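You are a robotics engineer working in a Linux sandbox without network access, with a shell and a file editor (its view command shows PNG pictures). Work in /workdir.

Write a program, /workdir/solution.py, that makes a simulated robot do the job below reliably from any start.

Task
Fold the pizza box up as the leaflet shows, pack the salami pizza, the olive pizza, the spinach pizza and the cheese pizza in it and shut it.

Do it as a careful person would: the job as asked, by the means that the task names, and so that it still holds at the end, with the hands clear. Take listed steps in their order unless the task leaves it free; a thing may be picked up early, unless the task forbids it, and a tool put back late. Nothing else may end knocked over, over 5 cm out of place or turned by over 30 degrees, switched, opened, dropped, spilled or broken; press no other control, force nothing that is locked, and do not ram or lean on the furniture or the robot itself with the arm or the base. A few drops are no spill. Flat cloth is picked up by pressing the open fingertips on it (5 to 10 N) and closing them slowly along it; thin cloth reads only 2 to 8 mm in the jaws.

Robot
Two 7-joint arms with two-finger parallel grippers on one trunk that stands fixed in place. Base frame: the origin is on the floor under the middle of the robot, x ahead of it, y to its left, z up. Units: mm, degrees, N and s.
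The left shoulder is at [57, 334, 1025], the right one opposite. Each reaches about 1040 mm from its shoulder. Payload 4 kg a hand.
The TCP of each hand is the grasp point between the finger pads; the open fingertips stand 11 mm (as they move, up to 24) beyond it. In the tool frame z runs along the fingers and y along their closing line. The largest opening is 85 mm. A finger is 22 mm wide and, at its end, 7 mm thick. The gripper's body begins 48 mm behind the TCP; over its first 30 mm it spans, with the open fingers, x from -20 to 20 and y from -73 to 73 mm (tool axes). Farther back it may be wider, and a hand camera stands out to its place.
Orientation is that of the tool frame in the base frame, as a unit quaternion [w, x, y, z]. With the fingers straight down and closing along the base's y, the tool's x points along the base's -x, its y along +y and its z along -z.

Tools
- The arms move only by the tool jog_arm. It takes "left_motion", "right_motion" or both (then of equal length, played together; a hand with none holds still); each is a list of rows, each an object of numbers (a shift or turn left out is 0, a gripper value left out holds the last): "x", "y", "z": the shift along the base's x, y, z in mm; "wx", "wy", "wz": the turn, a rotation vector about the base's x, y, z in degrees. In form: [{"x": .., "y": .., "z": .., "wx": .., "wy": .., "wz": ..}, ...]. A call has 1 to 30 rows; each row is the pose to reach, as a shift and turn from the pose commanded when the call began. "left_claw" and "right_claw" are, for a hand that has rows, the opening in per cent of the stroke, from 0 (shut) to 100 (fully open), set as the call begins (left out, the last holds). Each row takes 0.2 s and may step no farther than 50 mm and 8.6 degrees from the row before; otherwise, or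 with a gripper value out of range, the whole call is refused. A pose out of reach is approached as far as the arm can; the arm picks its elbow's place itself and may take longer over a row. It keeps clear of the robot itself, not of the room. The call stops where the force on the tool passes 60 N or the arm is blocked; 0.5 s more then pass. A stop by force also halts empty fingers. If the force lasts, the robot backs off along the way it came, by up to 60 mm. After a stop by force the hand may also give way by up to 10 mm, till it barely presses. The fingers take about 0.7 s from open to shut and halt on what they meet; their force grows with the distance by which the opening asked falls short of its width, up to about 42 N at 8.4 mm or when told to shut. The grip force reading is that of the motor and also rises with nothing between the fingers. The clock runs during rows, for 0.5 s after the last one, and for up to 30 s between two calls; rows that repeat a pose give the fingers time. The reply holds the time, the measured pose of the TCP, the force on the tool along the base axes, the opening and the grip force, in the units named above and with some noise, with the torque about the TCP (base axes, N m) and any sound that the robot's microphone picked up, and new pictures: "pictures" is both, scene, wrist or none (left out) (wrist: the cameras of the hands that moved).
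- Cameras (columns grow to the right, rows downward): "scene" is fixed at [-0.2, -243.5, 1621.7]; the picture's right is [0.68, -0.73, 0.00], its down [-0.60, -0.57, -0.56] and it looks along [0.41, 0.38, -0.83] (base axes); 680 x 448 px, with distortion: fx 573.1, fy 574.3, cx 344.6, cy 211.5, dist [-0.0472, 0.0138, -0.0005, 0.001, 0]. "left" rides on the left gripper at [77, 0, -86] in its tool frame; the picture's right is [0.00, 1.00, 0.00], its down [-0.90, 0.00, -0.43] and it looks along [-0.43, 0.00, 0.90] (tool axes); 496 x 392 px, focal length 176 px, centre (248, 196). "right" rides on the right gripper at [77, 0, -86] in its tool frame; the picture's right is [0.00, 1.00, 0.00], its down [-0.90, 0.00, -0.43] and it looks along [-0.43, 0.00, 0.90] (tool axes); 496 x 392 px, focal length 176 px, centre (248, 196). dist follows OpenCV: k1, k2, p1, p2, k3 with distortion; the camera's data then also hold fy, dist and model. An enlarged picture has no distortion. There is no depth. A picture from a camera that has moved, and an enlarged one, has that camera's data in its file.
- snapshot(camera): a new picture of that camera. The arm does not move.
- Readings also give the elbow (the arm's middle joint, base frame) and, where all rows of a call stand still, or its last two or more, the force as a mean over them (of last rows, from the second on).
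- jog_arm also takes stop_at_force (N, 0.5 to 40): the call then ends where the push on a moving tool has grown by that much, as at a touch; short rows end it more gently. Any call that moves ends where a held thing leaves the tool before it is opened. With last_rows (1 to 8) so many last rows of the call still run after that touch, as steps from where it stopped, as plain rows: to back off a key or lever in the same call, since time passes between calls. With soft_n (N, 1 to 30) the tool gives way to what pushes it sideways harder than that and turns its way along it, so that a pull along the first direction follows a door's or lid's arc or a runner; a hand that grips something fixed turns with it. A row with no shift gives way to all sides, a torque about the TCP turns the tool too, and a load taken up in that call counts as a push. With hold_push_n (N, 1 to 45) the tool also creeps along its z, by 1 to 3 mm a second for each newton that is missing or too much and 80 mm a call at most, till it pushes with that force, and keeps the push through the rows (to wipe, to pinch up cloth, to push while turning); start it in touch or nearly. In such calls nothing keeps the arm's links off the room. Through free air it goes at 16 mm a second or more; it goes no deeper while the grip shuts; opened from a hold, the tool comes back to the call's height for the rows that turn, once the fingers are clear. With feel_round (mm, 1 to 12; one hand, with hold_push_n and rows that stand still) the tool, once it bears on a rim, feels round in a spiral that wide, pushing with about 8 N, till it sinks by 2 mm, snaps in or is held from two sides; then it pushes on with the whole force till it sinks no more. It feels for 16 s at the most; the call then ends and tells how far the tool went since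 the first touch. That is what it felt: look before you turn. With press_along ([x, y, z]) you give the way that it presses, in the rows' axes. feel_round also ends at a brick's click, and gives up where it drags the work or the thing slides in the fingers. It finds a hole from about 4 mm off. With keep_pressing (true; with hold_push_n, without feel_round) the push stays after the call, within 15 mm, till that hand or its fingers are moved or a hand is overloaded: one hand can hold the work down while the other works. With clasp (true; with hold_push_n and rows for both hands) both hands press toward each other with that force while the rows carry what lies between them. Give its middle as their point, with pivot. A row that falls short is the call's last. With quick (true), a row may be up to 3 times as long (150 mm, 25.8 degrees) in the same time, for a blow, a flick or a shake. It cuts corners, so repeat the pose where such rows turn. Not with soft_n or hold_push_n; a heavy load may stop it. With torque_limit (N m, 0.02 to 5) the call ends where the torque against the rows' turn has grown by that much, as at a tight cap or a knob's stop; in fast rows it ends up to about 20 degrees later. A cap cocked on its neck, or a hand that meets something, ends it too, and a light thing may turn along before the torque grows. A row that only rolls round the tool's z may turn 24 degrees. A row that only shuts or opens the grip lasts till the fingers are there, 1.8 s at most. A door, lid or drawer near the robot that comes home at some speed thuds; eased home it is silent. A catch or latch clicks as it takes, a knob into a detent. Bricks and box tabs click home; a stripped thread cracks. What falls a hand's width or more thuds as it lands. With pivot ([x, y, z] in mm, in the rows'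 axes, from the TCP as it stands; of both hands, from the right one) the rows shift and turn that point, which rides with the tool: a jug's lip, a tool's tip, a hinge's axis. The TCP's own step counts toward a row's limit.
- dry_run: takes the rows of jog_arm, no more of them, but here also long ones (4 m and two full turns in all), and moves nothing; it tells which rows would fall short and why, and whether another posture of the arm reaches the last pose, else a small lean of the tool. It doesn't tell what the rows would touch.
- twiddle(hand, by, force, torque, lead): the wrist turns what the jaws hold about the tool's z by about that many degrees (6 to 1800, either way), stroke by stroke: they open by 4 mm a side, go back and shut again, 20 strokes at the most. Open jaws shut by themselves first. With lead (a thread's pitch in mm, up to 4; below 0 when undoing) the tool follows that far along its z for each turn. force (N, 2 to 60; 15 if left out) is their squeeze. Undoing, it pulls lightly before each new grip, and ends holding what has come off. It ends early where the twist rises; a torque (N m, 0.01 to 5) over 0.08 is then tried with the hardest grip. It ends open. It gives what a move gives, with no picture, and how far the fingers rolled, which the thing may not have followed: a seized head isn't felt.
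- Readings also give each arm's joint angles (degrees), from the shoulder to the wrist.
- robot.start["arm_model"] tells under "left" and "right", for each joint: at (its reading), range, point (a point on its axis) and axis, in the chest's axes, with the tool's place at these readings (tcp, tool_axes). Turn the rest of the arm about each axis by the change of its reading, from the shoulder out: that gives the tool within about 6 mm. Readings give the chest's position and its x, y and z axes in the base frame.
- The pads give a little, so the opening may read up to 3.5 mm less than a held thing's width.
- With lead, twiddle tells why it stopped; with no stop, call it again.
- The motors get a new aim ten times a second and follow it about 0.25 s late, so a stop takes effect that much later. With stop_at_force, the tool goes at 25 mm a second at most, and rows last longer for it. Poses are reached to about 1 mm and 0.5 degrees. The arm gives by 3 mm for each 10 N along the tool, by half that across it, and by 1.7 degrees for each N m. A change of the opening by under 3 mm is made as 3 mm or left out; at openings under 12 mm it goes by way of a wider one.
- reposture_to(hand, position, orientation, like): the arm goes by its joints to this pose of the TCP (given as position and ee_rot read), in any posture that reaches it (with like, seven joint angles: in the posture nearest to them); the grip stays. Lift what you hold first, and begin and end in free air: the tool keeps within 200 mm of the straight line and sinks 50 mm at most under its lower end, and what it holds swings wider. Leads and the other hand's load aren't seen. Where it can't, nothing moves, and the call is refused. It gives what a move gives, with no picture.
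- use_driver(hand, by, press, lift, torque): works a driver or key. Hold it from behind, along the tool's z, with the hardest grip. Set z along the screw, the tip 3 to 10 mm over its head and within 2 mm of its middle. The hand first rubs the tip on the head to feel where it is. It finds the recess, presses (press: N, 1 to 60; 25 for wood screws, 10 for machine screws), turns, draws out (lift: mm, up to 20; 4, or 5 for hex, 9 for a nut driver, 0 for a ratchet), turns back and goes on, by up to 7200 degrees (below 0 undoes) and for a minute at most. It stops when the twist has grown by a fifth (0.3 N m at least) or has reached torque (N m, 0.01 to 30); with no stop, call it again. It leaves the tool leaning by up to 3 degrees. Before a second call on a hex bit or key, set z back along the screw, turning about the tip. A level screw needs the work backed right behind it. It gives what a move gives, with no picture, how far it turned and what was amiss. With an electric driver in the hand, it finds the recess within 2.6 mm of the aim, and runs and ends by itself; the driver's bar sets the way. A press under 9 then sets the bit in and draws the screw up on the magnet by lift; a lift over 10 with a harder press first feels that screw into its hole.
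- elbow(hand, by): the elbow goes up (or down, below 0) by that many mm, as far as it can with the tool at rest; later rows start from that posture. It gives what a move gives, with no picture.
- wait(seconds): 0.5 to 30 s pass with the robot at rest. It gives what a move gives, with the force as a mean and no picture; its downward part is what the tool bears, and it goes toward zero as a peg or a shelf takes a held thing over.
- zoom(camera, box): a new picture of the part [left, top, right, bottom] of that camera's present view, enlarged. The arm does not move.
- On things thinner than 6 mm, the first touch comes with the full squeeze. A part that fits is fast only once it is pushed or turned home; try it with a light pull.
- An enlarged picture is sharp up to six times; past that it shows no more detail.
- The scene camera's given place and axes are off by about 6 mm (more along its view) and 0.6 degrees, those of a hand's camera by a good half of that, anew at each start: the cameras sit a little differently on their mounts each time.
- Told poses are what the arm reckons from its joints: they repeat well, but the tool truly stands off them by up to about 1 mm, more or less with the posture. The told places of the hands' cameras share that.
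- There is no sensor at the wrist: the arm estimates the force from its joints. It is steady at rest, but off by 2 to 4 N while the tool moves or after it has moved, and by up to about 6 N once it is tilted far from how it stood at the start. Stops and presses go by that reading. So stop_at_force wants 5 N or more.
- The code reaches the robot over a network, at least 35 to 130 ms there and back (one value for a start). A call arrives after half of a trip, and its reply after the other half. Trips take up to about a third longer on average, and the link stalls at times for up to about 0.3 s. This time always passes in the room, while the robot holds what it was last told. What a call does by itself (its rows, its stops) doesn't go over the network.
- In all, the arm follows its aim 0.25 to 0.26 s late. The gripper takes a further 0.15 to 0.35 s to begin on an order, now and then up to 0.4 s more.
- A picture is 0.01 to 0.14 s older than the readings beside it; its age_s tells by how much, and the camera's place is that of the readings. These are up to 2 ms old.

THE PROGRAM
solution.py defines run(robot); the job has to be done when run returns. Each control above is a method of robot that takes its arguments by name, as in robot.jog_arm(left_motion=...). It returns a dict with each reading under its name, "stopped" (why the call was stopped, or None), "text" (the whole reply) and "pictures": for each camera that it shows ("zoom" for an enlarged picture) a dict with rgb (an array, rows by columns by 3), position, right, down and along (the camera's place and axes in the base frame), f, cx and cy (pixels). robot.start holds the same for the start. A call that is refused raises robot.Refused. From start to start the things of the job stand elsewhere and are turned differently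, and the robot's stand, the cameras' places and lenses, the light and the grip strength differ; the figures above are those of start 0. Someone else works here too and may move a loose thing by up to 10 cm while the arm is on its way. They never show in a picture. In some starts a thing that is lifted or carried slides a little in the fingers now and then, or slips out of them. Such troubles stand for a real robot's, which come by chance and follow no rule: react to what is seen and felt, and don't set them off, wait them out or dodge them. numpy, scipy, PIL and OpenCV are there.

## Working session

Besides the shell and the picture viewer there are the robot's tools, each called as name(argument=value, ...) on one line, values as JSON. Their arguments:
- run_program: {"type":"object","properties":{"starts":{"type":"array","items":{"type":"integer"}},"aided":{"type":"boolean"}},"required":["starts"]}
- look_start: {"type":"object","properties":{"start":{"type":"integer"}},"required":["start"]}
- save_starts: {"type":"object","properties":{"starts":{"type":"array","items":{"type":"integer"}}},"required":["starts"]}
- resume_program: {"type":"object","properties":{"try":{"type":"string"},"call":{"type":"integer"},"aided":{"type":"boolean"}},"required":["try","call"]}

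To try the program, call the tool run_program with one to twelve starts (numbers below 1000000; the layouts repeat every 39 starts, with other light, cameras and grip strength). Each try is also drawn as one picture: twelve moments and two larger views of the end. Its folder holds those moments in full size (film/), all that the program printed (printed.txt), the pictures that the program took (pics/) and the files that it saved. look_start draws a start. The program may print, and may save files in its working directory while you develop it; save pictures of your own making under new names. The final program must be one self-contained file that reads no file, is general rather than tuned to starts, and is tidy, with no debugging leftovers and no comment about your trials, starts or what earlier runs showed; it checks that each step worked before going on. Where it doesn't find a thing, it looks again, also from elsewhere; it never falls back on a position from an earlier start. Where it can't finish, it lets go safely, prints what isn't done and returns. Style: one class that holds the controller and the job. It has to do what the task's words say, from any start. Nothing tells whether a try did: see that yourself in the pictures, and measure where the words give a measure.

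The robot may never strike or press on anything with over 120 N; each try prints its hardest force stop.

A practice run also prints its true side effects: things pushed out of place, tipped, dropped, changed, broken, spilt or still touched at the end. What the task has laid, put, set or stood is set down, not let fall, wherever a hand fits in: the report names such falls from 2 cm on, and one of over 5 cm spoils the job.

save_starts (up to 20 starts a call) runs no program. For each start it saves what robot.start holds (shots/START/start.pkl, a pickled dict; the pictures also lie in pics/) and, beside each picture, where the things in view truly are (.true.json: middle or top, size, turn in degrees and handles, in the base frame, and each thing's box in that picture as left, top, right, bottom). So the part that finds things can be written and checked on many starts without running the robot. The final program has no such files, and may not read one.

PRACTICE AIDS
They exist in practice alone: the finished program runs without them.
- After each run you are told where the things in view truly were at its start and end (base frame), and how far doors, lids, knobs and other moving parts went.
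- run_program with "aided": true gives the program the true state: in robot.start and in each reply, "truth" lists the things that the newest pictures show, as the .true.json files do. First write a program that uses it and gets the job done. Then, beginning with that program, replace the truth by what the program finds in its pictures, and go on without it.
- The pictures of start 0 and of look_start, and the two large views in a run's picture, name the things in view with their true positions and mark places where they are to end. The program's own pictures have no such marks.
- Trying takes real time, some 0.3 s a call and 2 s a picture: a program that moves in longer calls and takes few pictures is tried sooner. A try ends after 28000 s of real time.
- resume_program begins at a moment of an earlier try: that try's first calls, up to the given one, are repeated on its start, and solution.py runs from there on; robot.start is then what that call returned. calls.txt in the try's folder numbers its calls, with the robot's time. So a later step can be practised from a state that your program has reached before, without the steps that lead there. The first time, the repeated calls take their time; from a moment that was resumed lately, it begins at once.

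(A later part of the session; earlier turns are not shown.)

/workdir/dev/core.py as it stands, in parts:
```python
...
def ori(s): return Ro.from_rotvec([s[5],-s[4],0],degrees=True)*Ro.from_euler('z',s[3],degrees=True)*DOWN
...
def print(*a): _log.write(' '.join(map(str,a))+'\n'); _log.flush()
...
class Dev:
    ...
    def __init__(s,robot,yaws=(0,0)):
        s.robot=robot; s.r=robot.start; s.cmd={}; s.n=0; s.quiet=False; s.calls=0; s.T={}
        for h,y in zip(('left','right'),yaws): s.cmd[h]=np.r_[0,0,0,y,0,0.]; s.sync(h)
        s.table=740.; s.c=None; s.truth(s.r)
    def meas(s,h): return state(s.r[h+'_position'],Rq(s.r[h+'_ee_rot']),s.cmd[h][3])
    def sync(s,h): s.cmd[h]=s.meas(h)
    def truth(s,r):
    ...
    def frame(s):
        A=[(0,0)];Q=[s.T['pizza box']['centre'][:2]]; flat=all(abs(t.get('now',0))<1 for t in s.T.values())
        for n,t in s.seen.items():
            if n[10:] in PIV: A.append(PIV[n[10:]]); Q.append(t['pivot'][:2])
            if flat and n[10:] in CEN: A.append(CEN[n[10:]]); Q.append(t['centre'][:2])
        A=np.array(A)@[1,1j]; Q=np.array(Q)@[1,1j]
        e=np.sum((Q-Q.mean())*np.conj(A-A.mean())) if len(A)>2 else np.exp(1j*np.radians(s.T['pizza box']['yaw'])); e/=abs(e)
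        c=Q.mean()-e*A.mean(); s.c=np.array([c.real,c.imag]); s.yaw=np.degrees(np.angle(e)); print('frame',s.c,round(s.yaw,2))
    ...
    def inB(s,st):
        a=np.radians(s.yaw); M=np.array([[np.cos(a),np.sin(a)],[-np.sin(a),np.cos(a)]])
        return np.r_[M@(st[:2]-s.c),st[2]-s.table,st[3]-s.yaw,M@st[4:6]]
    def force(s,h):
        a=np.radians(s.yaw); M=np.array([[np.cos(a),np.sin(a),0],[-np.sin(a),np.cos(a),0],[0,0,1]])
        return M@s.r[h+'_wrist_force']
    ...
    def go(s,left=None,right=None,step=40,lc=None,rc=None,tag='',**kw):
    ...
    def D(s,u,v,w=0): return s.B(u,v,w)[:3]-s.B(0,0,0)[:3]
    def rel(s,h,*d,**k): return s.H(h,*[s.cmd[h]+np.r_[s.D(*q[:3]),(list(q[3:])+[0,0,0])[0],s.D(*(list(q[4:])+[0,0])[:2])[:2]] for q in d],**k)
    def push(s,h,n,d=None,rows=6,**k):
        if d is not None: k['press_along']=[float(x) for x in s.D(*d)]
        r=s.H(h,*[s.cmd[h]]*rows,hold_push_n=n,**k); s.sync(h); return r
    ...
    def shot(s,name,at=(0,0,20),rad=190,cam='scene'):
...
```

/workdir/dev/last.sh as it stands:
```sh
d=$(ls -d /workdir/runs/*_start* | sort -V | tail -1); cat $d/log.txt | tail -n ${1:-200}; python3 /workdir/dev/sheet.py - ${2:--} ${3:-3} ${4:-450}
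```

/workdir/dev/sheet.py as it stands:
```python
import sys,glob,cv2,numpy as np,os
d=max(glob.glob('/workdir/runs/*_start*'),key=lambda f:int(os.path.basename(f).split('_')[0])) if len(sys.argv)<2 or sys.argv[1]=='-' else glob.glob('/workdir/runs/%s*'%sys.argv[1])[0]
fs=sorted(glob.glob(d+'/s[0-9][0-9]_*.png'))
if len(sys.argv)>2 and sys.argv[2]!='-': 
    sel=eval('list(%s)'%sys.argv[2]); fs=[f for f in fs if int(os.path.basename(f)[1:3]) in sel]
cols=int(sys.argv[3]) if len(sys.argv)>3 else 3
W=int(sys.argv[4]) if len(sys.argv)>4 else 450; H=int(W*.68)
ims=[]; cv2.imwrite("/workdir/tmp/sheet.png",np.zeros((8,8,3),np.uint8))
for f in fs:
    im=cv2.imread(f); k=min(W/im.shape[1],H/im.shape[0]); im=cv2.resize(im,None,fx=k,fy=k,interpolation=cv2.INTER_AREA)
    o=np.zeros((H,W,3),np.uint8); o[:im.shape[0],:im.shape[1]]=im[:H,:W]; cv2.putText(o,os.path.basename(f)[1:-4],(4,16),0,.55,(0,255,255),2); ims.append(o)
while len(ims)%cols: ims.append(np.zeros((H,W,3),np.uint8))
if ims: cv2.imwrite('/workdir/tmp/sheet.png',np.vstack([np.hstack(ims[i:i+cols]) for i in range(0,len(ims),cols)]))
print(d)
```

```bash
cd /workdir; cat $(ls -d runs/*_start* | sort -V | tail -1)/log.txt
```

```text
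      T: box [409.0, 117.0, 741.0] yaw 10.0 tilt 0
frame [408.9 117. ] 10.22
#1 5s  L [ 24.3  -6.4 180.6 152.2   0.  -17.2] F[ 1.7 -1.1 -0.9] o59.2 R [ -95.9 -181.   164.1 -173.5   -0.1    0.1] F[-0.9  2.1 -0.1] o0.0 
#2 9s  L [ 15.2  40.5 150.3 270.3   0.1 -29.9] F[ 2.5 -0.9 -0.7] o59.2 R [-151.5  -60.1  119.8 -270.1    0.     0. ] F[-2.1  3.4 -0.3] o0.0 
#3 10s  L [ 15.   12.    4.9 270.1   0.1 -29.9] F[ 1.6 -0.6 -0.8] o59.2 
#4 12s hold L [ 15.4  11.6   2.6 270.1   0.1 -30.5] F[-1.3  3.4 34.8] o62.4 
frame [408.9 117. ] 10.23
===== back N12 down.2
#8 18s rest R [-151.4  -34.9   -0.3 -270.     0.     0. ] F[-1.3  0.6 -1.9] o0.0 
#9 20s edge R [-144.7  -35.2   -0.7 -269.8   -0.5   -0.1] F[-10.1  -0.6   7.5] o0.0 
#10 21s up R [-144.7  -35.2   -0.7 -269.9   -0.5   -0.1] F[-10.1  -0.4   7.5] o0.0 
#11 22s up R [-144.7  -35.2   -0.7 -269.9   -0.6   -0. ] F[-9.7 -0.1  5.4] o0.0 
#12 23s up R [-144.6  -35.1   -0.7 -269.9   -0.6   -0. ] F[-9.5  0.4  3. ] o0.0 
#13 23s up R [-144.4  -35.1   -0.7 -269.9   -0.6   -0. ] F[-8.8  0.9  1.1] o0.0 
      T: Lside=0.1
#14 24s up R [-144.3  -35.     1.  -269.9   -0.6   -0.2] F[-7.2  1.8  0.2] o0.0 
      T: Lside=2.0
#15 25s up R [-143.9  -35.4    3.5 -269.9   -0.6   -0.2] F[-5.7  0.9 -0.7] o0.0 
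      T: Lside=4.6
#16 26s up R [-143.6  -35.4    4.8 -269.9   -0.6   -0.2] F[-7.9 -0.8 -1.9] o0.0 
      T: Lside=6.4
      T: Lside=0.4
frame [409.4 117. ] 10.31
===== back N13
#21 32s rest R [-151.7  -34.9   -0.2 -270.1    0.     0. ] F[-0.8  0.6 -1. ] o0.0 
#22 34s edge R [-143.7  -35.    -0.5 -269.6   -1.    -0.2] F[-13.1  -0.2   3.2] o0.0 
      T: box [410.0, 117.0, 741.0] yaw 10.0 tilt 0 Lside=0.3
#23 35s up R [-141.9  -35.8   -0.3 -269.6   -0.8   -0.3] F[-11.    2.8   1.5] o0.0 
      T: box [412.0, 117.0, 741.0] yaw 11.0 tilt 0 Lside=0.2 front_wall=0.1
#24 36s up R [-141.7  -35.9   -0.1 -269.8   -0.8   -0.3] F[-10.1   1.8  -0.3] o0.0 
      T: Lside=0.6
#25 37s up R [-141.7  -35.9    0.2 -269.8   -0.7   -0.4] F[-10.    2.8  -0.9] o0.0 
      T: Lside=1.0
#26 37s up R [-141.5  -35.9    1.3 -269.8   -0.7   -0.4] F[-10.2   1.7  -2.8] o0.0 
      T: Lside=2.5
#27 38s up R [-141.4  -35.7    3.  -269.8   -0.7   -0.4] F[-9.1  2.2 -2.5] o0.0 
      T: Lside=4.2
#28 39s up R [-141.   -35.8    5.  -269.8   -0.7   -0.4] F[-8.9  0.9 -4.4] o0.0 
      T: Lside=6.6 front_wall=0.0
#29 40s up R [-140.6  -35.8    6.7 -269.8   -0.6   -0.4] F[-7.5 -0.1 -5.5] o0.0 
      T: Lside=8.7
      T: Lside=0.0
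frame [412.3 117.1] 10.74
===== inner60 t4 N13
#34 46s rest R [-114.7  -59.8   -3.1 -269.9    4.    -0.1] F[-2.1  2.2 -1.4] o60.4 
#35 48s edge R [-105.7  -60.1   -4.  -269.8    3.    -0.4] F[-12.5  -0.5   0.1] o61.6 
      T: box [414.0, 117.0, 741.0] yaw 11.0 tilt 0 Lback_ear=0.1 Rfront_ear=0.1
#36 49s up R [-105.5  -60.3   -4.  -269.8    3.1   -0.4] F[-12.6  -0.5   0. ] o61.6 
#37 50s up R [-105.5  -60.3   -3.9 -269.8    3.1   -0.4] F[-11.9  -0.8  -2. ] o61.6 
#38 51s up R [-105.4  -60.4   -3.  -269.8    3.2   -0.5] F[-11.7   0.6  -1.4] o61.6 
      T: Lside=1.1
#39 52s up R [-105.2  -60.5   -2.1 -269.8    3.2   -0.5] F[-9.2  0.9 -1.6] o61.6 
      T: Lside=2.1
#40 52s up R [-105.2  -60.5   -0.4 -269.8    3.2   -0.5] F[-8.9  0.2 -2.6] o61.6 
      T: Lside=4.2
#41 53s up R [-104.8  -60.5    2.6 -269.8    3.3   -0.4] F[-9.3  1.2 -3.1] o61.2 
      T: box [415.0, 117.0, 741.0] yaw 11.0 tilt 0 Lside=7.7
#42 54s up R [-104.4  -60.5    4.1 -269.8    3.5   -0.4] F[-6.4  2.1 -3.8] o61.2 
      T: Lside=9.5
      T: Lside=-0.0
frame [414.6 117.5] 11.18
===== inner60 t4 N18
#47 60s rest R [-115.3  -60.4   -3.  -270.     4.     0.2] F[-0.2  0.9  0.1] o60.4 
#48 63s edge R [-102.3  -61.7   -4.5 -269.5    2.5   -0.2] F[-15.7  -1.5   2.3] o62.4 
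      T: box [419.0, 118.0, 741.0] yaw 12.0 tilt 0 front_wall=0.1 Rback_ear=0.1
#49 63s up R [-100.7  -62.    -4.2 -269.5    2.7   -0.2] F[-12.9   0.8   0.3] o61.9 
      T: box [420.0, 119.0, 741.0] yaw 12.0 tilt 0
#50 64s up R [-100.5  -62.1   -4.  -269.5    2.7   -0.3] F[-13.5  -0.8  -1.8] o61.9 
      T: Lside=0.2
#51 65s up R [-100.4  -62.1   -3.8 -269.5    2.7   -0.3] F[-13.2  -0.4  -2.2] o61.9 
      T: Lside=0.4
#52 66s up R [-100.4  -62.1   -2.8 -269.5    2.7   -0.3] F[-13.4  -0.8  -1.2] o61.9 
      T: Lside=1.7
#53 66s up R [-100.3  -62.2   -0.6 -269.5    2.9   -0.3] F[-13.5   0.1  -2.8] o61.9 
      T: Lside=4.1
#54 67s up R [-100.   -62.2    1.3 -269.5    2.9   -0.3] F[-12.2   0.4  -3. ] o61.9 
      T: Lside=6.4
#55 68s up R [ -99.4  -62.3    3.  -269.5    3.1   -0.3] F[-12.   1.  -1.] o61.6 
      T: Lside=8.6
      T: box [421.0, 119.0, 741.0] yaw 12.0 tilt 0 Lside=-0.0
```

```bash
cd /workdir && cat tmp/lay.py | head -40; cat > tmp/lay2.py <<'EOF'
import json,glob,numpy as np
for i in range(39):
    T={}
    for f in glob.glob(f'shots/{i}/pics/*.true.json'):
        for t in json.load(open(f))['things']: T[t['name']]=t
    b=T.get('pizza box')
    if not b: print(i,'none'); continue
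    c=np.array(b['centre'][:2]); a=np.radians(b['yaw']); M=np.array([[np.cos(a),-np.sin(a)],[np.sin(a),np.cos(a)]])
    W=lambda u,v:c+M@[u,v]
    dl=lambda u,v:int(np.linalg.norm(W(u,v)-[57,334])); dr=lambda u,v:int(np.linalg.norm(W(u,v)-[57,-334]))
    bo=T.get('serving board'); lf=T.get('leaflet')
    s=''
    if bo: s+=' board %s y%d'%((M.T@(np.array(bo['centre'][:2])-c)).round().astype(int),(bo['yaw']+90-b['yaw']+90)%180-90)
    if lf: s+=' leaf %s y%d'%((M.T@(np.array(lf['centre'][:2])-c)).round().astype(int),(lf['yaw']+90-b['yaw']+90)%180-90)
    print(i,c.astype(int),int(b['yaw']),'L:',dl(-120,0),dl(120,0),dl(-110,240),dl(0,350),'R:',dr(0,0),dr(120,0),dr(0,200),dr(-110,240),s)
EOF
python3 tmp/lay2.py
```

```text
import json,pickle,numpy as np
for s in range(39):
    T={}
    for c in ['scene','left','right']:
        for t in json.load(open(f'shots/{s}/pics/000_{c}.true.json'))['things']: T[t['name']]=t
    d=pickle.load(open(f'shots/{s}/start.pkl','rb'))
    b=T['pizza box']; g=lambda n,k:T.get(n,{}).get(k)
    I=lambda v: None if v is None else [int(x) for x in v]
    print(s,I(b['centre']),I(b['size']),b['yaw'],'B',I(g('serving board','centre')),g('serving board','yaw'),'L',I(g('leaflet','centre')),g('leaflet','yaw'),'S',I(g('green shaker lid','centre')),'cam',I(d['pictures']['scene']['position']),int(d['pictures']['scene']['f']),'H',I(d['left_position']),I(d['right_position']),I(d['chest position']))
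    if s in (2,5): print(T['leaflet'], [ (n) for n in T])
0 [486 268] 2 L: 316 552 354 504 R: 739 817 906 893  board [ -35 -355] y-1
1 [408 169] -10 L: 273 504 298 449 R: 613 672 799 810  board [  98 -308] y1
2 [365 163] -7 L: 245 465 241 392 R: 584 644 770 782  board [  64 -356] y7 leaf [305 105] y7
3 [417 216] 18 L: 290 480 196 331 R: 657 754 798 766  board [ -32 -357] y-24
4 [443 247] 16 L: 296 504 242 382 R: 697 792 841 810  board [-104 -315] y-25 leaf [312 -70] y-18
5 [383 157] 8 L: 283 472 189 325 R: 589 675 750 736  board [  66 -309] y-9 leaf [339 110] y-2
6 [379 279] 17 L: 225 437 204 355 R: 692 781 846 823  board [ -68 -321] y-15 leaf [352  -5] y-19
7 [351 155] 4 L: 255 447 175 318 R: 570 646 743 739  board [  10 -346] y3
8 [515 131] -1 L: 393 613 354 486 R: 652 740 809 789  board [  19 -340] y7
9 [477 306] -10 L: 301 540 420 575 R: 765 820 952 962  leaf [311  54] y14
10 [392  83] -4 L: 324 523 242 372 R: 534 611 708 706 
11 [315 246] 0 L: 163 388 212 367 R: 634 692 821 833  board [  70 -338] y8 leaf [341  27] y5
12 [373 186] 14 L: 266 448 162 300 R: 608 698 762 741  board [ -23 -292] y-12 leaf [359  89] y-7
13 [414 259] 9 L: 256 478 255 405 R: 692 774 855 839  board [  19 -354] y-7 leaf [299 -35] y-11
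14 [352 228] 10 L: 217 421 182 334 R: 634 714 802 792  board [  -3 -322] y-10 leaf [320  89] y-5
15 [489 220] 23 L: 359 546 245 361 R: 702 809 818 769  board [-136 -269] y-26 leaf [322  16] y-22
16 [557 262] 5 L: 389 622 401 544 R: 777 866 930 904  leaf [245  15] y1
17 [331 160] -11 L: 217 438 227 380 R: 564 612 757 779  board [  73 -295] y12 leaf [289 146] y16
18 [409 117] 10 L: 333 509 201 317 R: 572 666 721 698  board [ -46 -343] y-11 leaf [ 294 -106] y-6
19 [414 167] -16 L: 276 512 331 484 R: 615 664 806 825  leaf [273 209] y20
20 [486 272] 3 L: 316 551 351 501 R: 742 822 907 894  board [ -14 -307] y-9
21 [425 187] 20 L: 317 492 187 307 R: 637 739 769 732  board [ -35 -325] y-25 leaf [326 -29] y-17
22 [476 266] 14 L: 317 536 289 430 R: 731 826 876 845  board [ -71 -293] y-23 leaf [295 -61] y-15
23 [367 168] 11 L: 269 451 163 301 R: 590 677 749 733  board [ -23 -318] y-11 leaf [306  61] y-10
24 [384 272] -5 L: 213 452 302 458 R: 688 744 875 887  board [  94 -303] y6 leaf [293  75] y6
25 [366 293] 6 L: 197 429 255 410 R: 699 769 874 871  board [  34 -357] y-6 leaf [350  47] y-11
26 [373 162] 2 L: 263 467 207 351 R: 588 663 761 758  board [ -13 -315] y3 leaf [324  10] y-4
27 [327 168] -4 L: 217 426 194 346 R: 570 628 756 769  board [  85 -288] y-5 leaf [327  78] y2
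28 [409  92] 8 L: 348 521 210 320 R: 552 646 703 681  leaf [289  92] y-5
29 [461 225] -8 L: 299 537 358 511 R: 689 753 871 875 
30 [510  59] 5 L: 438 630 325 428 R: 599 700 735 701  leaf [292  52] y1
31 [532 136] 18 L: 430 610 296 390 R: 668 777 778 727  board [ -94 -319] y-15
32 [394 238] -3 L: 234 468 282 436 R: 663 727 846 851  board [ 101 -335] y1
33 [453 164] -7 L: 317 547 326 473 R: 636 706 813 813  board [ 136 -342] y2
34 [360 190] -3 L: 229 448 229 381 R: 605 668 788 796  board [  13 -328] y12 leaf [292  80] y2
35 [373 263] -18 L: 204 443 343 498 R: 675 706 873 905  board [ 149 -263] y11
36 [567 264] 2 L: 397 633 425 571 R: 785 871 943 921 
37 [403 212] 11 L: 270 474 213 356 R: 646 733 803 784  board [  10 -322] y-5 leaf [309 116] y-10
38 [419  89] 0 L: 344 540 252 376 R: 556 641 720 709  board [  15 -283] y4 leaf [327  97] y-3
```

```bash
cd /workdir
cat > dev/ops.py <<'EOF'
def rot2(a): a=np.radians(a); return np.array([np.cos(a),np.sin(a)])
def short(o): return np.interp(o,[0,20,42,65,85],[0,.3,2.4,6.8,13])
def corner(s,st,y,op,toward=None):
    """state that puts the lowest corner of the finger face at offset y (toward a box direction) on st's point"""
    R=ori(st); ax=R.apply([0,1,0]); sg=1 if toward is None else np.sign(ax@s.D(*toward))
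    x=-11*np.clip(R.apply([1,0,0])[2]*20,-1,1)
    q=st.copy(); q[:3]-=R.apply([x,sg*y,-short(op)]); return q
def hold(s,h,u,v,yaw,lu=0,lv=0,w=3,n=35,op=60):
    P=lambda w:corner(s,s.B(u,v,w,yaw,lu,lv),0,op)
    s.H(h,P(90),P(w+2),claw=op/.85)
    s.push(h,n,(0,0,-1),keep_pressing=True,tag='hold')
def unhold(s,h,up=110):
    s.rel(h,(0,0,32),(0,0,32)); s.sync(h); q=s.inB(s.cmd[h]); q[2]=up; s.H(h,s.B(*q))
def lift(s,h,hinge,out,L,yaw,lean=(0,0),to=55,N=17,op=60):
    B=s.B; hinge=np.array(hinge,float); out=np.array(out,float); l=np.array(lean)-4*out
    P=lambda d,w:corner(s,B(*(hinge+out*d),w,yaw,*l),op/2,op,out)
    s.H(h,P(L+6,80),claw=op/.85)
    for k in range(3):
        s.H(h,P(L+6,4))
        s.H(h,P(L+6,-5),step=1,stop_at_force=6,tag='table')
        s.push(h,N,(*-out,0),rows=8,tag='edge')
        d0=(s.inB(s.meas(h))-s.inB(P(L,0)))[:2]@out
        ang=np.degrees(np.cumsum([1.5,1.5,2,2,3,3,4,4,5]+[6]*20)/L); ang=np.r_[ang[ang<to-2],to,to]
        s.rel(h,*[(*(out*L*(np.cos(t)-1)),L*np.sin(t)) for t in np.radians(ang)],tag='lift')
        ok=s.force(h)[:2]@out>4
        s.rel(h,(*(out*12),0),(*(out*(L*(1-np.cos(np.radians(to)))+18)),0),tag='off %s d0=%.1f'%(ok,d0)); s.sync(h)
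        if ok: return hinge+out*d0/2
        s.frame()
def over(s,h,hinge,out,L,yaw,lean=(0,0),to=133,frm=15,dwell=0,press=0):
    B=s.B; hinge=np.array(hinge,float); out=np.array(out,float)
    P=lambda d,w:B(*(hinge+out*d),max(w,2+11*np.sin(np.radians(np.hypot(*lean)))),yaw,*lean)
    s.H(h,P(L+20,45),P(L+20,45),claw=0)
    way=[P(L+20,12),P(L+18,2)]
    for a in np.r_[frm,np.arange(25,to-4,12),to]:
        c,n=rot2(a)
        if a<=90: way.append(P(L*c+1.5*n+12.5-2,1.5+L*n-15))
        else:
            r=L-8; k=np.interp(a,[120,135],[1,0]); way.append(P(r*c+1.5*n+6.5+6*k,1.5+r*n-1.5*c-8*k))
    s.H(h,*way,way[-1],tag='over')
    if press: s.push(h,press,(0,0,-1),tag='press')
    if dwell:
        r_=s.robot.wait(seconds=dwell); s.calls+=1; s.truth(r_)
    s.H(h,P(-5,38),P(35,45),P(40,75),tag='off')
def ear(s,h,su,sv,yaw,lean=(0,0),to=150,side=72,r=40,R=13):
    B=s.B; t=np.radians(side); up=np.array([su*np.cos(t),0,np.sin(t)]); inn=np.array([-su*np.sin(t),0,np.cos(t)]); al=np.array([0,sv,0.])
    H=np.array([su*91.5,sv*93.2,1.5]); way=[]
    for a in np.r_[-15,np.linspace(0,to,11)]:
        c,n=rot2(a); e=al*c+inn*n; nn=al*n-inn*c
        hh=np.interp(a,[60,120],[42,20]); p=H+up*hh+e*r; nh=nn[:2]/np.linalg.norm(nn[:2])
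        way.append(B(*(p[:2]+nh*R),np.interp(a,[0,60],[14,24]),yaw,*lean))
    top=way[0].copy(); top[2]=s.table+85
    s.H(h,top,*way,way[-1],claw=0,tag='ear')
    q=s.inB(way[-1]); s.H(h,B(q[0]-su*8,q[1],q[2]+10,yaw,*lean),B(q[0]-su*20,q[1]+sv*10,70,yaw,*lean),B(q[0]-su*20,q[1]+sv*10,85,yaw,*lean),tag='off')
EOF
cat > dev/e1.py <<'EOF'
def run(robot):
    s=Dev(robot); s.frame(); B=s.B
    s.go(left=[B(0,50,150,270,0,-30)],right=[B(-120,-60,120,-270,0,15)],lc=70,rc=70)
    hold(s,'left',0,25,270,0,-30)
    hg=lift(s,'right',(-91.5,-35),(-1,0),48.1,-270,(0,15))
    over(s,'right',hg,(-1,0),48.1,-270,(0,15),dwell=15)
    unhold(s,'left'); s.frame()
    s.go(left=[B(120,60,120,270,0,-15)],right=[B(0,-50,120,-270,0,30)],lc=70,rc=70)
    hold(s,'right',0,-25,-270,0,30)
    hg=lift(s,'left',(91.5,35),(1,0),48.1,270,(0,-15))
    over(s,'left',hg,(1,0),48.1,270,(0,-15))
    s.frame()
    s.shot('side2')
    ear(s,'left',1,1,270); ear(s,'left',-1,1,270)
    unhold(s,'right'); s.frame()
    s.go(left=[B(0,50,120,270,0,-30)],right=[B(0,-150,120,-270)],lc=70,rc=0)
    hold(s,'left',0,25,270,0,-30)
    ear(s,'right',1,-1,-270); ear(s,'right',-1,-1,-270)
    s.R(B(0,-200,150,-270))
    s.shot('ears'); s.shot('ears',cam='right')
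EOF
cat dev/core.py dev/ops.py dev/e1.py > solution.py
```

```text
(no output)
```

run_program(starts=[18], aided=true)

```text
start 18: the program ran to its end; ended at 120 s after 50 calls; force stops 0; side effects: pizza box is still touched; picture: runs/020_start18/film.png
truly, at the start (base frame, mm): pizza box middle [409.0, 117.0, 741.0], turned 10.0 degrees; salami pizza middle [366.0, -270.0, 760.0], turned -94.0 degrees; pizza box inside top [408.0, 119.0, 743.0], turned 10.0 degrees; olive pizza middle [367.0, -186.0, 760.0], turned -92.0 degrees; spinach pizza middle [480.0, -272.0, 760.0], turned -90.0 degrees; cheese pizza middle [481.0, -188.0, 760.0], turned -88.0 degrees; pizza box front wall middle [430.0, -2.0, 741.0], turned to -0.0 degrees (shut 90.0, open 0.0); pizza box wall top middle [435.0, -29.0, 741.0], turned to -0.0 degrees (shut 90.0, open 0.0); pizza box right front ear middle [544.0, 17.0, 741.0], turned to -0.0 degrees (shut 90.0, open 0.0); serving board middle [423.0, -229.0, 745.0], turned -91.0 degrees; pizza box right side middle [523.0, 138.0, 741.0], turned to 0.0 degrees (shut 90.0, open 0.0); pizza box inner wall middle [440.0, -55.0, 741.0], turned to 0.0 degrees (shut 90.0, open 0.0); green shaker lid middle [670.0, -200.0, 820.0], turned -90.0 degrees; pizza box left front ear middle [317.0, -24.0, 741.0], turned to -0.0 degrees (shut 90.0, open 0.0); pizza box left side middle [295.0, 96.0, 741.0], turned to 0.0 degrees (shut 90.0, open 0.0); leaflet middle [717.0, 64.0, 873.0], turned -86.0 degrees
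truly, at the end (base frame, mm): pizza box middle [415.0, 120.0, 741.0], turned 11.0 degrees; salami pizza middle [366.0, -270.0, 760.0], turned -94.0 degrees; pizza box inside top [415.0, 122.0, 743.0], turned 11.0 degrees; olive pizza middle [367.0, -186.0, 760.0], turned -92.0 degrees; spinach pizza middle [480.0, -272.0, 760.0], turned -90.0 degrees; cheese pizza middle [481.0, -188.0, 760.0], turned -88.0 degrees; pizza box back wall middle [391.0, 238.0, 741.0], turned to 0.0 degrees (shut 90.0, open 0.0); pizza box left side middle [317.0, 100.0, 764.0], turned to 68.7 degrees (shut 90.0, open 0.0); pizza box right side middle [515.0, 140.0, 763.0], turned to 62.8 degrees (shut 90.0, open 0.0); pizza box left back ear middle [321.0, 202.0, 773.0], turned to 77.1 degrees (shut 90.0, open 0.0); pizza box right back ear middle [473.0, 233.0, 775.0], turned to 75.6 degrees (shut 90.0, open 0.0); pizza box left front ear middle [362.0, 8.0, 774.0], turned to 77.4 degrees (shut 90.0, open 0.0); pizza box right front ear middle [510.0, 38.0, 776.0], turned to 77.7 degrees (shut 90.0, open 0.0); pizza box front wall middle [439.0, 1.0, 742.0], turned to 0.0 degrees (shut 90.0, open 0.0); pizza box wall top middle [444.0, -25.0, 742.0], turned to -0.0 degrees (shut 90.0, open 0.0); pizza box inner wall middle [449.0, -52.0, 742.0], turned to -0.0 degrees (shut 90.0, open 0.0)
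truly, parts that move: pizza box front wall turns from 90 (shut) to 0 (open) degrees: -0 at the start, -0 to 0.1 on the way, 0 at the end; pizza box wall top turns from 90 (shut) to 0 (open) degrees: -0 at the start, -0 to -0 on the way, -0 at the end; pizza box right front ear turns from 90 (shut) to 0 (open) degrees: -0 at the start, -0 to 148.1 on the way, 77.7 at the end; pizza box right side turns from 90 (shut) to 0 (open) degrees: 0 at the start, 0 to 133 on the way, 62.8 at the end; pizza box inner wall turns from 90 (shut) to 0 (open) degrees: 0 at the start, 0 to 0 on the way, -0 at the end; pizza box left front ear turns from 90 (shut) to 0 (open) degrees: -0 at the start, -0 to 150.4 on the way, 77.4 at the end; pizza box left side turns from 90 (shut) to 0 (open) degrees: 0 at the start, 0 to 126.5 on the way, 68.7 at the end; pizza box back wall turns from 90 (shut) to 0 (open) degrees: -0 at the start, -0 to -0 on the way, 0 at the end
```

```bash
cd /workdir; sh dev/last.sh
```

```text
      T: box [409.0, 117.0, 741.0] yaw 10.0 tilt 0
frame [408.9 117. ] 10.22
#1 5s  L [ 15.6  -0.2 180.  152.    0.2 -17.5] F[ 1.4 -1.  -0.9] o59.2 R [ -76.1 -181.5  164.  -173.5   -0.3    9.4] F[ 0.1  3.4 -1.1] o59.2 
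#2 9s  L [ -0.3  49.9 150.1 270.   -0.4 -30.1] F[ 2.5 -1.6 -0.4] o59.2 R [-119.7  -59.7  120.2 -269.7    0.2   15. ] F[ 1.   2.5 -1.2] o59.2 
#3 10s  L [  0.2  12.5   5.  270.   -0.2 -30.1] F[ 2.   0.2 -0.9] o59.2 
#4 12s hold L [  0.4  11.7   2.8 269.7  -0.3 -30.7] F[-0.3  3.4 35.3] o62.4 
#5 13s  R [-115.8  -23.    79.3 -270.1    4.1   15. ] F[ 0.2  2.6 -3.5] o59.2 
#6 14s  R [-115.1  -23.1    3.2 -270.1    4.1   15. ] F[ 1.2  2.  -1.8] o59.2 
#7 17s table R [-115.2  -23.5   -0.1 -270.1    4.    14.9] F[1.7 3.  0.7] o59.2 stopped in row 9 (right hand): touch
#8 19s edge R [-102.6  -23.5   -1.3 -269.8    2.6   14.6] F[-11.8   0.7   1.4] o61.2 
      T: box [414.0, 118.0, 741.0] yaw 11.0 tilt 0 Lback_ear=0.2
#9 22s lift R [ -77.6  -23.3   39.4 -269.9    3.1   14.7] F[-8.2  2.2  2. ] o60.8 
      T: box [416.0, 119.0, 741.0] yaw 11.0 tilt 0 Lside=56.0 Lfront_ear=0.1 front_wall=0.1
#10 23s off True d0=-6.8 R [-109.3  -23.2   39.1 -270.1    4.2   15. ] F[0.7 2.6 0.3] o59.2 
      T: Lside=24.8
#11 25s  R [-155.7  -35.1   44.7 -270.2   -0.3   15.1] F[ 2.8  3.1 -1.9] o0.0 
#12 28s over R [ -67.4  -33.2   38.4 -269.7    0.4   15.2] F[-0.3  3.1 10.4] o0.0 
      T: Lside=121.7
      T: Lside=126.5
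#14 46s off R [-127.   -34.4   74.4 -269.9    0.    15. ] F[ 0.   4.  -2.4] o0.0 
      T: Lside=122.1
#15 47s  L [ -0.8  12.7  18.  269.9  -0.1 -29.9] F[ 2.1 -0.7 -1.6] o59.2 stopped in row 2 (left hand): the held thing left the tool; the commanded pose is now the measured one
      T: box [415.0, 119.0, 742.0] yaw 11.0 tilt 0 Lside=74.9 front_wall=0.0
#16 48s  L [ -0.7  13.4 109.9 270.    0.1 -30. ] F[ 1.7 -0.7 -1.4] o59.2 
frame [415. 119.] 11.31
#17 50s  L [120.4  59.2 119.9 269.9  -0.  -15. ] F[ 1.2 -0.5 -0.9] o59.2 R [  -0.8  -48.9  119.5 -270.    -0.1   30.1] F[ 4.1  3.5 -1.8] o59.5 
#18 53s  R [   0.   -11.6    5.7 -270.    -0.1   30.1] F[ 3.1  6.2 -3.7] o59.5 
#19 55s hold R [   2.5  -11.8    2.  -269.7   -0.6   30.4] F[-1.6 -2.5 34.2] o62.8 
      T: box [415.0, 119.0, 741.0] yaw 11.0 tilt 0 Lside=74.8
#20 56s  L [115.8  23.5  79.4 270.   -3.9 -15.2] F[ 1.1 -0.4  0.5] o59.2 
#21 58s  L [115.6  23.8   3.7 270.   -4.  -15.2] F[ 1.8 -0.4 -0.8] o59.2 
#22 60s table L [116.6  23.2   0.2 270.   -3.9 -15.2] F[ 1.  -0.1  0.4] o59.2 stopped in row 8 (left hand): touch
#23 62s edge L [107.7  24.8   2.3 270.2  -2.5 -15.3] F[16.  -1.  -1.4] o60.8 
      T: box [415.0, 120.0, 741.0] yaw 12.0 tilt 0 Rside=3.8
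#24 65s lift L [ 75.6  23.5  39.4 270.   -3.9 -15.2] F[ 1.6  0.2 -0.8] o59.2 
      T: box [414.0, 120.0, 741.0] yaw 12.0 tilt 0 Rside=21.5
#25 66s off False d0=-1.7 L [114.7  23.8  39.1 270.   -4.  -15.2] F[ 0.2 -0.9  0.4] o59.2 
frame [414.4 119.6] 11.67
#26 67s  L [115.2  23.3   3.  270.1  -4.  -14.9] F[ 0.5 -1.   0. ] o59.2 
#27 70s table L [117.   22.8   0.1 270.3  -3.5 -15. ] F[ 1.2 -1.2  0.1] o59.2 stopped in row 9 (left hand): touch
#28 72s edge L [101.7  23.3   5.  270.1  -2.6 -15. ] F[14.3  0.1  5.4] o61.2 
      T: Rside=29.2
#29 75s lift L [ 72.6  23.6  37.2 270.1  -3.9 -14.7] F[ 4.9  0.3 -2.8] o59.5 
      T: Rside=77.5
#30 76s off True d0=-7.6 L [109.3  23.3  38.6 269.9  -4.1 -14.8] F[ 1.2 -0.9 -1.3] o59.2 
      T: Rside=37.3
#31 78s  L [156.3  34.9  45.6 270.    0.3 -14.9] F[ 1.2 -0.9 -0.6] o0.0 
#32 81s over L [ 71.5  35.5  32.5 270.2   0.7 -14.9] F[5.4 0.7 1.4] o0.0 
      T: Rside=133.0
#33 84s off L [127.8  34.7  74.9 270.    0.3 -14.9] F[ 0.4  0.  -0.5] o0.0 
      T: Rside=66.8
frame [414.4 120. ] 11.49
#34 shot 1 side2
#35 88s ear L [ 67.4  64.3  23.3 270.    0.3   0.1] F[-0.9  2.3  0.6] o0.0 
      T: box [415.0, 120.0, 741.0] yaw 12.0 tilt 0 Rback_ear=147.9 Rside=64.2
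#36 89s off L [ 47.5  74.5  84.5 270.    0.3  -0. ] F[-0.2  1.3 -0.8] o0.0 
      T: box [415.0, 120.0, 741.0] yaw 11.0 tilt 0 Rback_ear=75.9 Rside=62.9
#37 96s ear L [-67.1  64.5  23.7 270.    0.3   0.1] F[-0.9  1.4  1. ] o0.0 
      T: Lback_ear=150.4 Lside=70.1 Rback_ear=75.7
#38 97s off L [-47.4  75.   84.7 270.    0.3  -0. ] F[-0.   0.4 -0.7] o0.0 
      T: Lback_ear=77.4 Lside=68.2
#39 98s  R [   1.3  -13.2   12.2 -270.1    0.    30.1] F[ 2.1  3.3 -3.2] o59.5 stopped in row 2 (right hand): the held thing left the tool; the commanded pose is now the measured one
      T: box [415.0, 120.0, 742.0] yaw 11.0 tilt 0 Lback_ear=77.1 Rback_ear=75.6
#40 99s  R [   1.2  -13.5  110.4 -270.1    0.    30.1] F[ 1.7  5.5 -3.8] o59.5 
frame [414.8 120. ] 11.34
#41 102s  L [ -0.7  48.8 120.1 269.9   0.1 -29.7] F[ 2.9 -0.3 -0.3] o59.5 R [   0.5 -150.   120.2 -270.1   -0.    -0.2] F[-0.7  0.6 -2.5] o0.0 
#42 104s  L [ -0.1  12.2   5.5 269.9   0.1 -29.7] F[ 2.5 -0.4 -0.4] o59.5 
#43 106s hold L [  0.4  11.7   2.7 269.8   0.  -30.2] F[-0.3  1.5 36.7] o62.4 
      T: box [415.0, 120.0, 741.0] yaw 11.0 tilt 0
#44 111s ear R [  68.   -65.4   23.7 -270.1    0.1   -0.2] F[-1.6  2.5 -2.1] o0.0 
      T: Rfront_ear=148.1 Rside=63.4
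#45 113s off R [  47.8  -75.5   84.  -270.1    0.1   -0.2] F[-0.9  0.9 -1.5] o0.0 
      T: Rfront_ear=77.7 Rside=62.8
#46 118s ear R [ -67.3  -65.4   23.2 -270.1    0.1   -0.2] F[-0.3  2.   0. ] o0.0 
      T: Lfront_ear=150.4 Lside=69.7
#47 119s off R [ -47.5  -75.4   84.6 -270.1    0.1   -0.1] F[-0.9  2.3 -1.2] o0.0 
      T: Lfront_ear=77.8 Lside=68.7
#48 120s  R [  -0.2 -200.6  149.9 -270.1    0.2   -0. ] F[-0.3  1.8 -1.2] o0.0 
      T: Lfront_ear=77.4
#49 shot 2 ears
#50 shot 3 ears
/workdir/runs/020_start18
```

View /workdir/tmp/sheet.png

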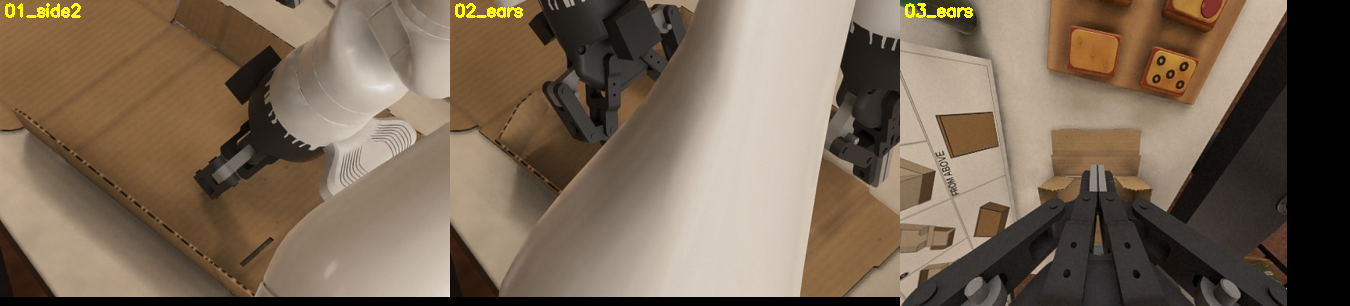

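```bash
cd /workdir
cat > dev/e1.py <<'EOF'
def run(robot):
    s=Dev(robot,(270,-270)); s.T.update(pickle.loads(BOX)) if 0 else None
    s.frame(); B=s.B
    s.R(B(0,-200,150,0))
    hg=lift(s,'right',(0,-96.6),(0,-1),100.4,0,to=45,N=12)
    s.frame()
    op=42
    P=lambda x,z:corner(s,B(0,-96.6+x,1.5+z,0),op/2+7,op,(0,1))
    s.R(P(-125,60),P(-125,60),rc=op/.85)
    s.R(P(-115,15))
    for a in (25,45,65,80,90):
        c,n=rot2(a); s.R(P(-100*c-6,100*n-18),tag='a%d'%a)
    s.shot('up')
    for a in (15,30,45,60,75,90):
        c,n=rot2(a); s.R(P(2+38*n-5*c,48+38*c+2*n-5*c),tag='b%d'%a)
    s.shot('roll'); s.shot('roll',cam='right'); s.shot('roll',cam='left')
EOF
python3 - <<'EOF'
p='/workdir/dev/core.py'; t=open(p).read()
t=t.replace("s.table=740.; s.c=None; s.truth(s.r)","s.table=740.; s.c=None; s.truth(s.r)\n        if 'scene' not in s.r['pictures']: s.scam=robot.snapshot(camera='scene'); s.truth(s.scam); s.scam=s.scam['pictures']['scene']\n        if 'left_position' not in s.r: pass")
t=t.replace("s.robot=robot; s.r=robot.start;","s.robot=robot; s.r=robot.start if 'left_position' in robot.start else robot.wait(seconds=.5);")
open(p,'w').write(t)
EOF
cat dev/core.py dev/ops.py dev/e1.py > solution.py; tail -4 runs/020_start18/calls.txt | cut -c1-200
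```

```text
47 118.9 s jog_arm
48 120.3 s jog_arm
49 120.3 s zoom
50 120.4 s snapshot
```

resume_program(try="020_start18", call=48, aided=true)

```text
start 18: the program ran to its end; ended at 172 s after 36 calls; force stops 0; side effects: pizza box is still touched; picture: runs/021_start18/film.png
truly, at the start (base frame, mm): pizza box middle [409.0, 117.0, 741.0], turned 10.0 degrees; salami pizza middle [366.0, -270.0, 760.0], turned -94.0 degrees; pizza box inside top [408.0, 119.0, 743.0], turned 10.0 degrees; olive pizza middle [367.0, -186.0, 760.0], turned -92.0 degrees; spinach pizza middle [480.0, -272.0, 760.0], turned -90.0 degrees; cheese pizza middle [481.0, -188.0, 760.0], turned -88.0 degrees; pizza box front wall middle [430.0, -2.0, 741.0], turned to -0.0 degrees (shut 90.0, open 0.0); pizza box wall top middle [435.0, -29.0, 741.0], turned to -0.0 degrees (shut 90.0, open 0.0); pizza box right front ear middle [544.0, 17.0, 741.0], turned to -0.0 degrees (shut 90.0, open 0.0); serving board middle [423.0, -229.0, 745.0], turned -91.0 degrees; pizza box right side middle [523.0, 138.0, 741.0], turned to 0.0 degrees (shut 90.0, open 0.0); pizza box inner wall middle [440.0, -55.0, 741.0], turned to 0.0 degrees (shut 90.0, open 0.0); green shaker lid middle [670.0, -200.0, 820.0], turned -90.0 degrees; pizza box left front ear middle [317.0, -24.0, 741.0], turned to -0.0 degrees (shut 90.0, open 0.0); pizza box left side middle [295.0, 96.0, 741.0], turned to 0.0 degrees (shut 90.0, open 0.0); leaflet middle [717.0, 64.0, 873.0], turned -86.0 degrees
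truly, at the end (base frame, mm): pizza box middle [415.0, 121.0, 741.0], turned 11.0 degrees; salami pizza middle [366.0, -270.0, 760.0], turned -94.0 degrees; pizza box inside top [415.0, 122.0, 743.0], turned 11.0 degrees; olive pizza middle [367.0, -186.0, 760.0], turned -92.0 degrees; spinach pizza middle [480.0, -272.0, 760.0], turned -90.0 degrees; cheese pizza middle [481.0, -188.0, 760.0], turned -88.0 degrees; pizza box front wall middle [439.0, 2.0, 745.0], turned to 7.2 degrees (shut 90.0, open 0.0); pizza box left front ear middle [362.0, 9.0, 774.0], turned to 77.4 degrees (shut 90.0, open 0.0); pizza box right front ear middle [510.0, 38.0, 776.0], turned to 77.7 degrees (shut 90.0, open 0.0); pizza box wall top middle [444.0, -24.0, 748.0], turned to 4.9 degrees (shut 90.0, open 0.0); pizza box back wall middle [392.0, 239.0, 741.0], turned to 0.0 degrees (shut 90.0, open 0.0); pizza box left side middle [317.0, 101.0, 764.0], turned to 68.7 degrees (shut 90.0, open 0.0); pizza box right side middle [516.0, 141.0, 763.0], turned to 62.8 degrees (shut 90.0, open 0.0); pizza box left back ear middle [322.0, 203.0, 773.0], turned to 77.0 degrees (shut 90.0, open 0.0); pizza box inner wall middle [449.0, -50.0, 753.0], turned to -1.0 degrees (shut 90.0, open 0.0); pizza box right back ear middle [474.0, 234.0, 775.0], turned to 75.6 degrees (shut 90.0, open 0.0)
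truly, parts that move: pizza box front wall turns from 90 (shut) to 0 (open) degrees: -0 at the start, -0 to 31.5 on the way, 7.2 at the end; pizza box wall top turns from 90 (shut) to 0 (open) degrees: -0 at the start, -0 to 22.6 on the way, 4.9 at the end; pizza box right front ear turns from 90 (shut) to 0 (open) degrees: -0 at the start, -0 to 148.1 on the way, 77.7 at the end; pizza box right side turns from 90 (shut) to 0 (open) degrees: 0 at the start, 0 to 133 on the way, 62.8 at the end; pizza box inner wall turns from 90 (shut) to 0 (open) degrees: 0 at the start, -1.5 to 13.5 on the way, -1 at the end; pizza box left front ear turns from 90 (shut) to 0 (open) degrees: -0 at the start, -0 to 150.4 on the way, 77.4 at the end; pizza box left side turns from 90 (shut) to 0 (open) degrees: 0 at the start, 0 to 126.5 on the way, 68.7 at the end; pizza box back wall turns from 90 (shut) to 0 (open) degrees: -0 at the start, -0 to -0 on the way, 0 at the end
```

```bash
cd /workdir; sh dev/last.sh
```

```text
      T: box [415.0, 120.0, 741.0] yaw 11.0 tilt 0 Lside=68.7 Rside=62.8 Lback_ear=77.1 Rback_ear=75.6 Lfront_ear=77.4 Rfront_ear=77.7
frame [415. 120.] 11.31
#1 125s  R [   0.2 -200.   149.6 -109.4    0.4   -0.4] F[-1.8  1.4 -0.7] o0.0 
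#2 129s  R [   0.8 -199.6  149.9    0.4    0.1    0.3] F[-0.3  0.8 -2. ] o0.0 
#3 130s  R [  -0.4 -172.5   75.6    0.3   -0.     4.3] F[-1.4  0.8 -0.9] o60.0 
#4 131s  R [   0.2 -171.5    0.1    0.4   -0.1    4.3] F[-2.   2.9 -1.1] o60.0 
#5 133s table R [   0.1 -171.9   -2.8    0.3    0.1    4.3] F[-0.9  2.2 -0.1] o60.0 stopped in row 7 (right hand): touch
#6 135s edge R [   1.  -166.7   -3.8   -0.1   -0.     3.2] F[ -2.6 -11.8   1.4] o61.6 
#7 140s lift R [  -0.4 -126.7   67.9    0.3    0.1    4.3] F[-0.7  2.4 -1.5] o60.0 
      T: front_wall=0.1 wall_top=2.9 inner_wall=-1.5
#8 141s off False d0=0.0 R [  -0.  -173.9   68.     0.3    0.1    4.5] F[-0.4  3.1 -2.1] o60.0 
frame [415.  120.2] 11.34
#9 142s  R [   1.1 -173.1    1.    -0.1    0.1    3.7] F[-0.7  2.7 -2.8] o60.0 
#10 144s table R [   0.3 -173.8   -3.5   -0.2    0.     3.7] F[-0.5  2.6 -0.1] o60.0 stopped in row 6 (right hand): touch
#11 146s edge R [   1.4 -166.6   -4.4   -0.4   -0.1    2.5] F[ -0.3 -12.1  -0.9] o61.6 
      T: wall_top=3.0 front_wall=-0.0 Lback_ear=77.0
#12 151s lift R [   1.3 -130.1   67.6   -0.2   -0.     3.2] F[-0.5 -1.  -0.1] o60.4 
      T: box [415.0, 121.0, 741.0] yaw 11.0 tilt 0 inner_wall=13.5 wall_top=22.6 front_wall=31.5
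#13 152s off False d0=-0.1 R [   0.2 -174.    67.6   -0.1    0.2    3.9] F[-0.9  2.2 -2. ] o60.0 
      T: inner_wall=0.0 wall_top=6.5 front_wall=9.0
frame [415.  120.8] 11.34
#14 153s  R [  -0.1 -173.    -0.1   -0.1    0.     3.7] F[-1.3  2.9 -1.2] o60.0 
      T: front_wall=6.3
#15 155s table R [   0.2 -172.7   -3.1   -0.1    0.     3.7] F[-0.4  3.1  0. ] o60.0 stopped in row 7 (right hand): touch
      T: front_wall=2.3
#16 157s edge R [   1.2 -165.6   -4.3   -0.4   -0.1    2.8] F[ -0.8 -12.4   3.2] o61.6 
      T: inner_wall=1.1 wall_top=8.5 front_wall=0.9
#17 158s lift R [   1.2 -166.2   -0.1   -0.3   -0.1    2.7] F[ 1.6 -1.2 -1.4] o60.4 stopped in row 3 (right hand): the held thing left the tool; the commanded pose is now the measured one
      T: inner_wall=0.7 wall_top=7.4 front_wall=4.0
#18 160s off False d0=-1.0 R [   0.5 -212.3   -0.7   -0.4   -0.1    2.8] F[0.7 0.5 0.6] o60.0 
      T: inner_wall=-1.0 wall_top=4.9 front_wall=0.8
frame [415. 121.] 11.31
frame [415. 121.] 11.31
#19 161s  R [   0.1 -249.5   58.6    0.1   -0.1    0. ] F[-2.9  2.1 -2.5] o42.0 
      T: front_wall=7.2
#20 163s  R [   0.2 -239.8   14.     0.1   -0.1    0. ] F[-2.2  2.  -1.2] o42.0 
#21 164s a25 R [   0.3 -221.9   23.7    0.1   -0.1   -0.1] F[-1.1  1.3 -2.6] o42.0 
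#22 165s a45 R [   0.1 -202.    52.     0.1   -0.1   -0.1] F[-1.4  1.4 -0.1] o42.0 
#23 165s a65 R [   0.8 -173.9   72.     0.1   -0.1   -0.2] F[-1.4  1.4 -2.3] o42.0 
#24 166s a80 R [   0.7 -148.5   79.5    0.1   -0.2   -0.1] F[-1.6  1.2 -2. ] o42.0 
#25 167s a90 R [   0.3 -131.2   81.3    0.1   -0.1   -0.1] F[-0.6  1.5 -2.5] o42.0 
#26 shot 1 up
#27 168s b15 R [   0.4 -118.    79.1    0.1   -0.1   -0.1] F[-0.3  1.6 -1.7] o42.0 
#28 169s b30 R [   0.9 -108.6   76.6    0.1   -0.1   -0.1] F[-1.3  1.2 -0.6] o42.0 
#29 169s b45 R [  0.7 -99.8  72.2   0.2  -0.1  -0.1] F[-1.5  0.1 -2.3] o42.0 
#30 170s b60 R [  0.6 -92.9  65.2   0.1  -0.1  -0.1] F[-1.5  0.4 -1.1] o42.0 
#31 171s b75 R [ -0.1 -87.6  57.1   0.2  -0.2  -0.1] F[-1.1  2.4 -1.8] o42.0 
#32 172s b90 R [  0.5 -84.9  48.9   0.1  -0.1  -0.1] F[ 0.3  0.4 -1.7] o42.0 
#33 shot 2 roll
#34 shot 3 roll
#35 shot 4 roll
/workdir/runs/021_start18
```

```bash
cd /workdir && python3 - <<'EOF'
p='/workdir/dev/ops.py'; t=open(p).read()
t=t.replace("to=55,N=17,op=60):","to=48,N=17,op=60,extra=0):").replace("for k in range(3):","for k in range(1):")
t=t.replace("(*(out*L*(np.cos(t)-1)),L*np.sin(t))","(*(out*(L*(np.cos(t)-1)-extra*min(1,L*t/30))),L*np.sin(t))")
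t=t.replace("if ok: return hinge+out*d0/2","return hinge+out*d0*.8")
open(p,'w').write(t)
EOF
cat > dev/e1.py <<'EOF'
def run(robot):
    s=Dev(robot,(270,-270))
    s.frame(); B=s.B
    s.R(B(0,-200,150,0))
    hg=lift(s,'right',(0,-96.6),(0,-1),100.4,0,to=48,N=12,extra=5)
    s.frame()
    op=42
    P=lambda x,z:corner(s,B(0,-96.6+x,1.5+z,0),op/2+7,op,(0,1))
    s.R(P(-120,60),P(-120,60),rc=op/.85)
    s.R(P(-112,1.5))
    for x,z in ((-98,4),(-85,25),(-65,42),(-40,45),(-20,40),(-7,35)):
        s.R(P(x,z),tag='a%d'%x)
    s.shot('up')
    s.R(P(-9,78),tag='rise')
    for a in (15,30,45,60,75,90):
        c,n=rot2(a); s.R(P(2+38*n-5*c,48+38*c+2*n-5*c),tag='b%d'%a)
    s.shot('roll'); s.shot('roll',cam='right'); s.shot('roll',cam='left')
EOF
cat dev/core.py dev/ops.py dev/e1.py > solution.py
```

```text
(no output)
```

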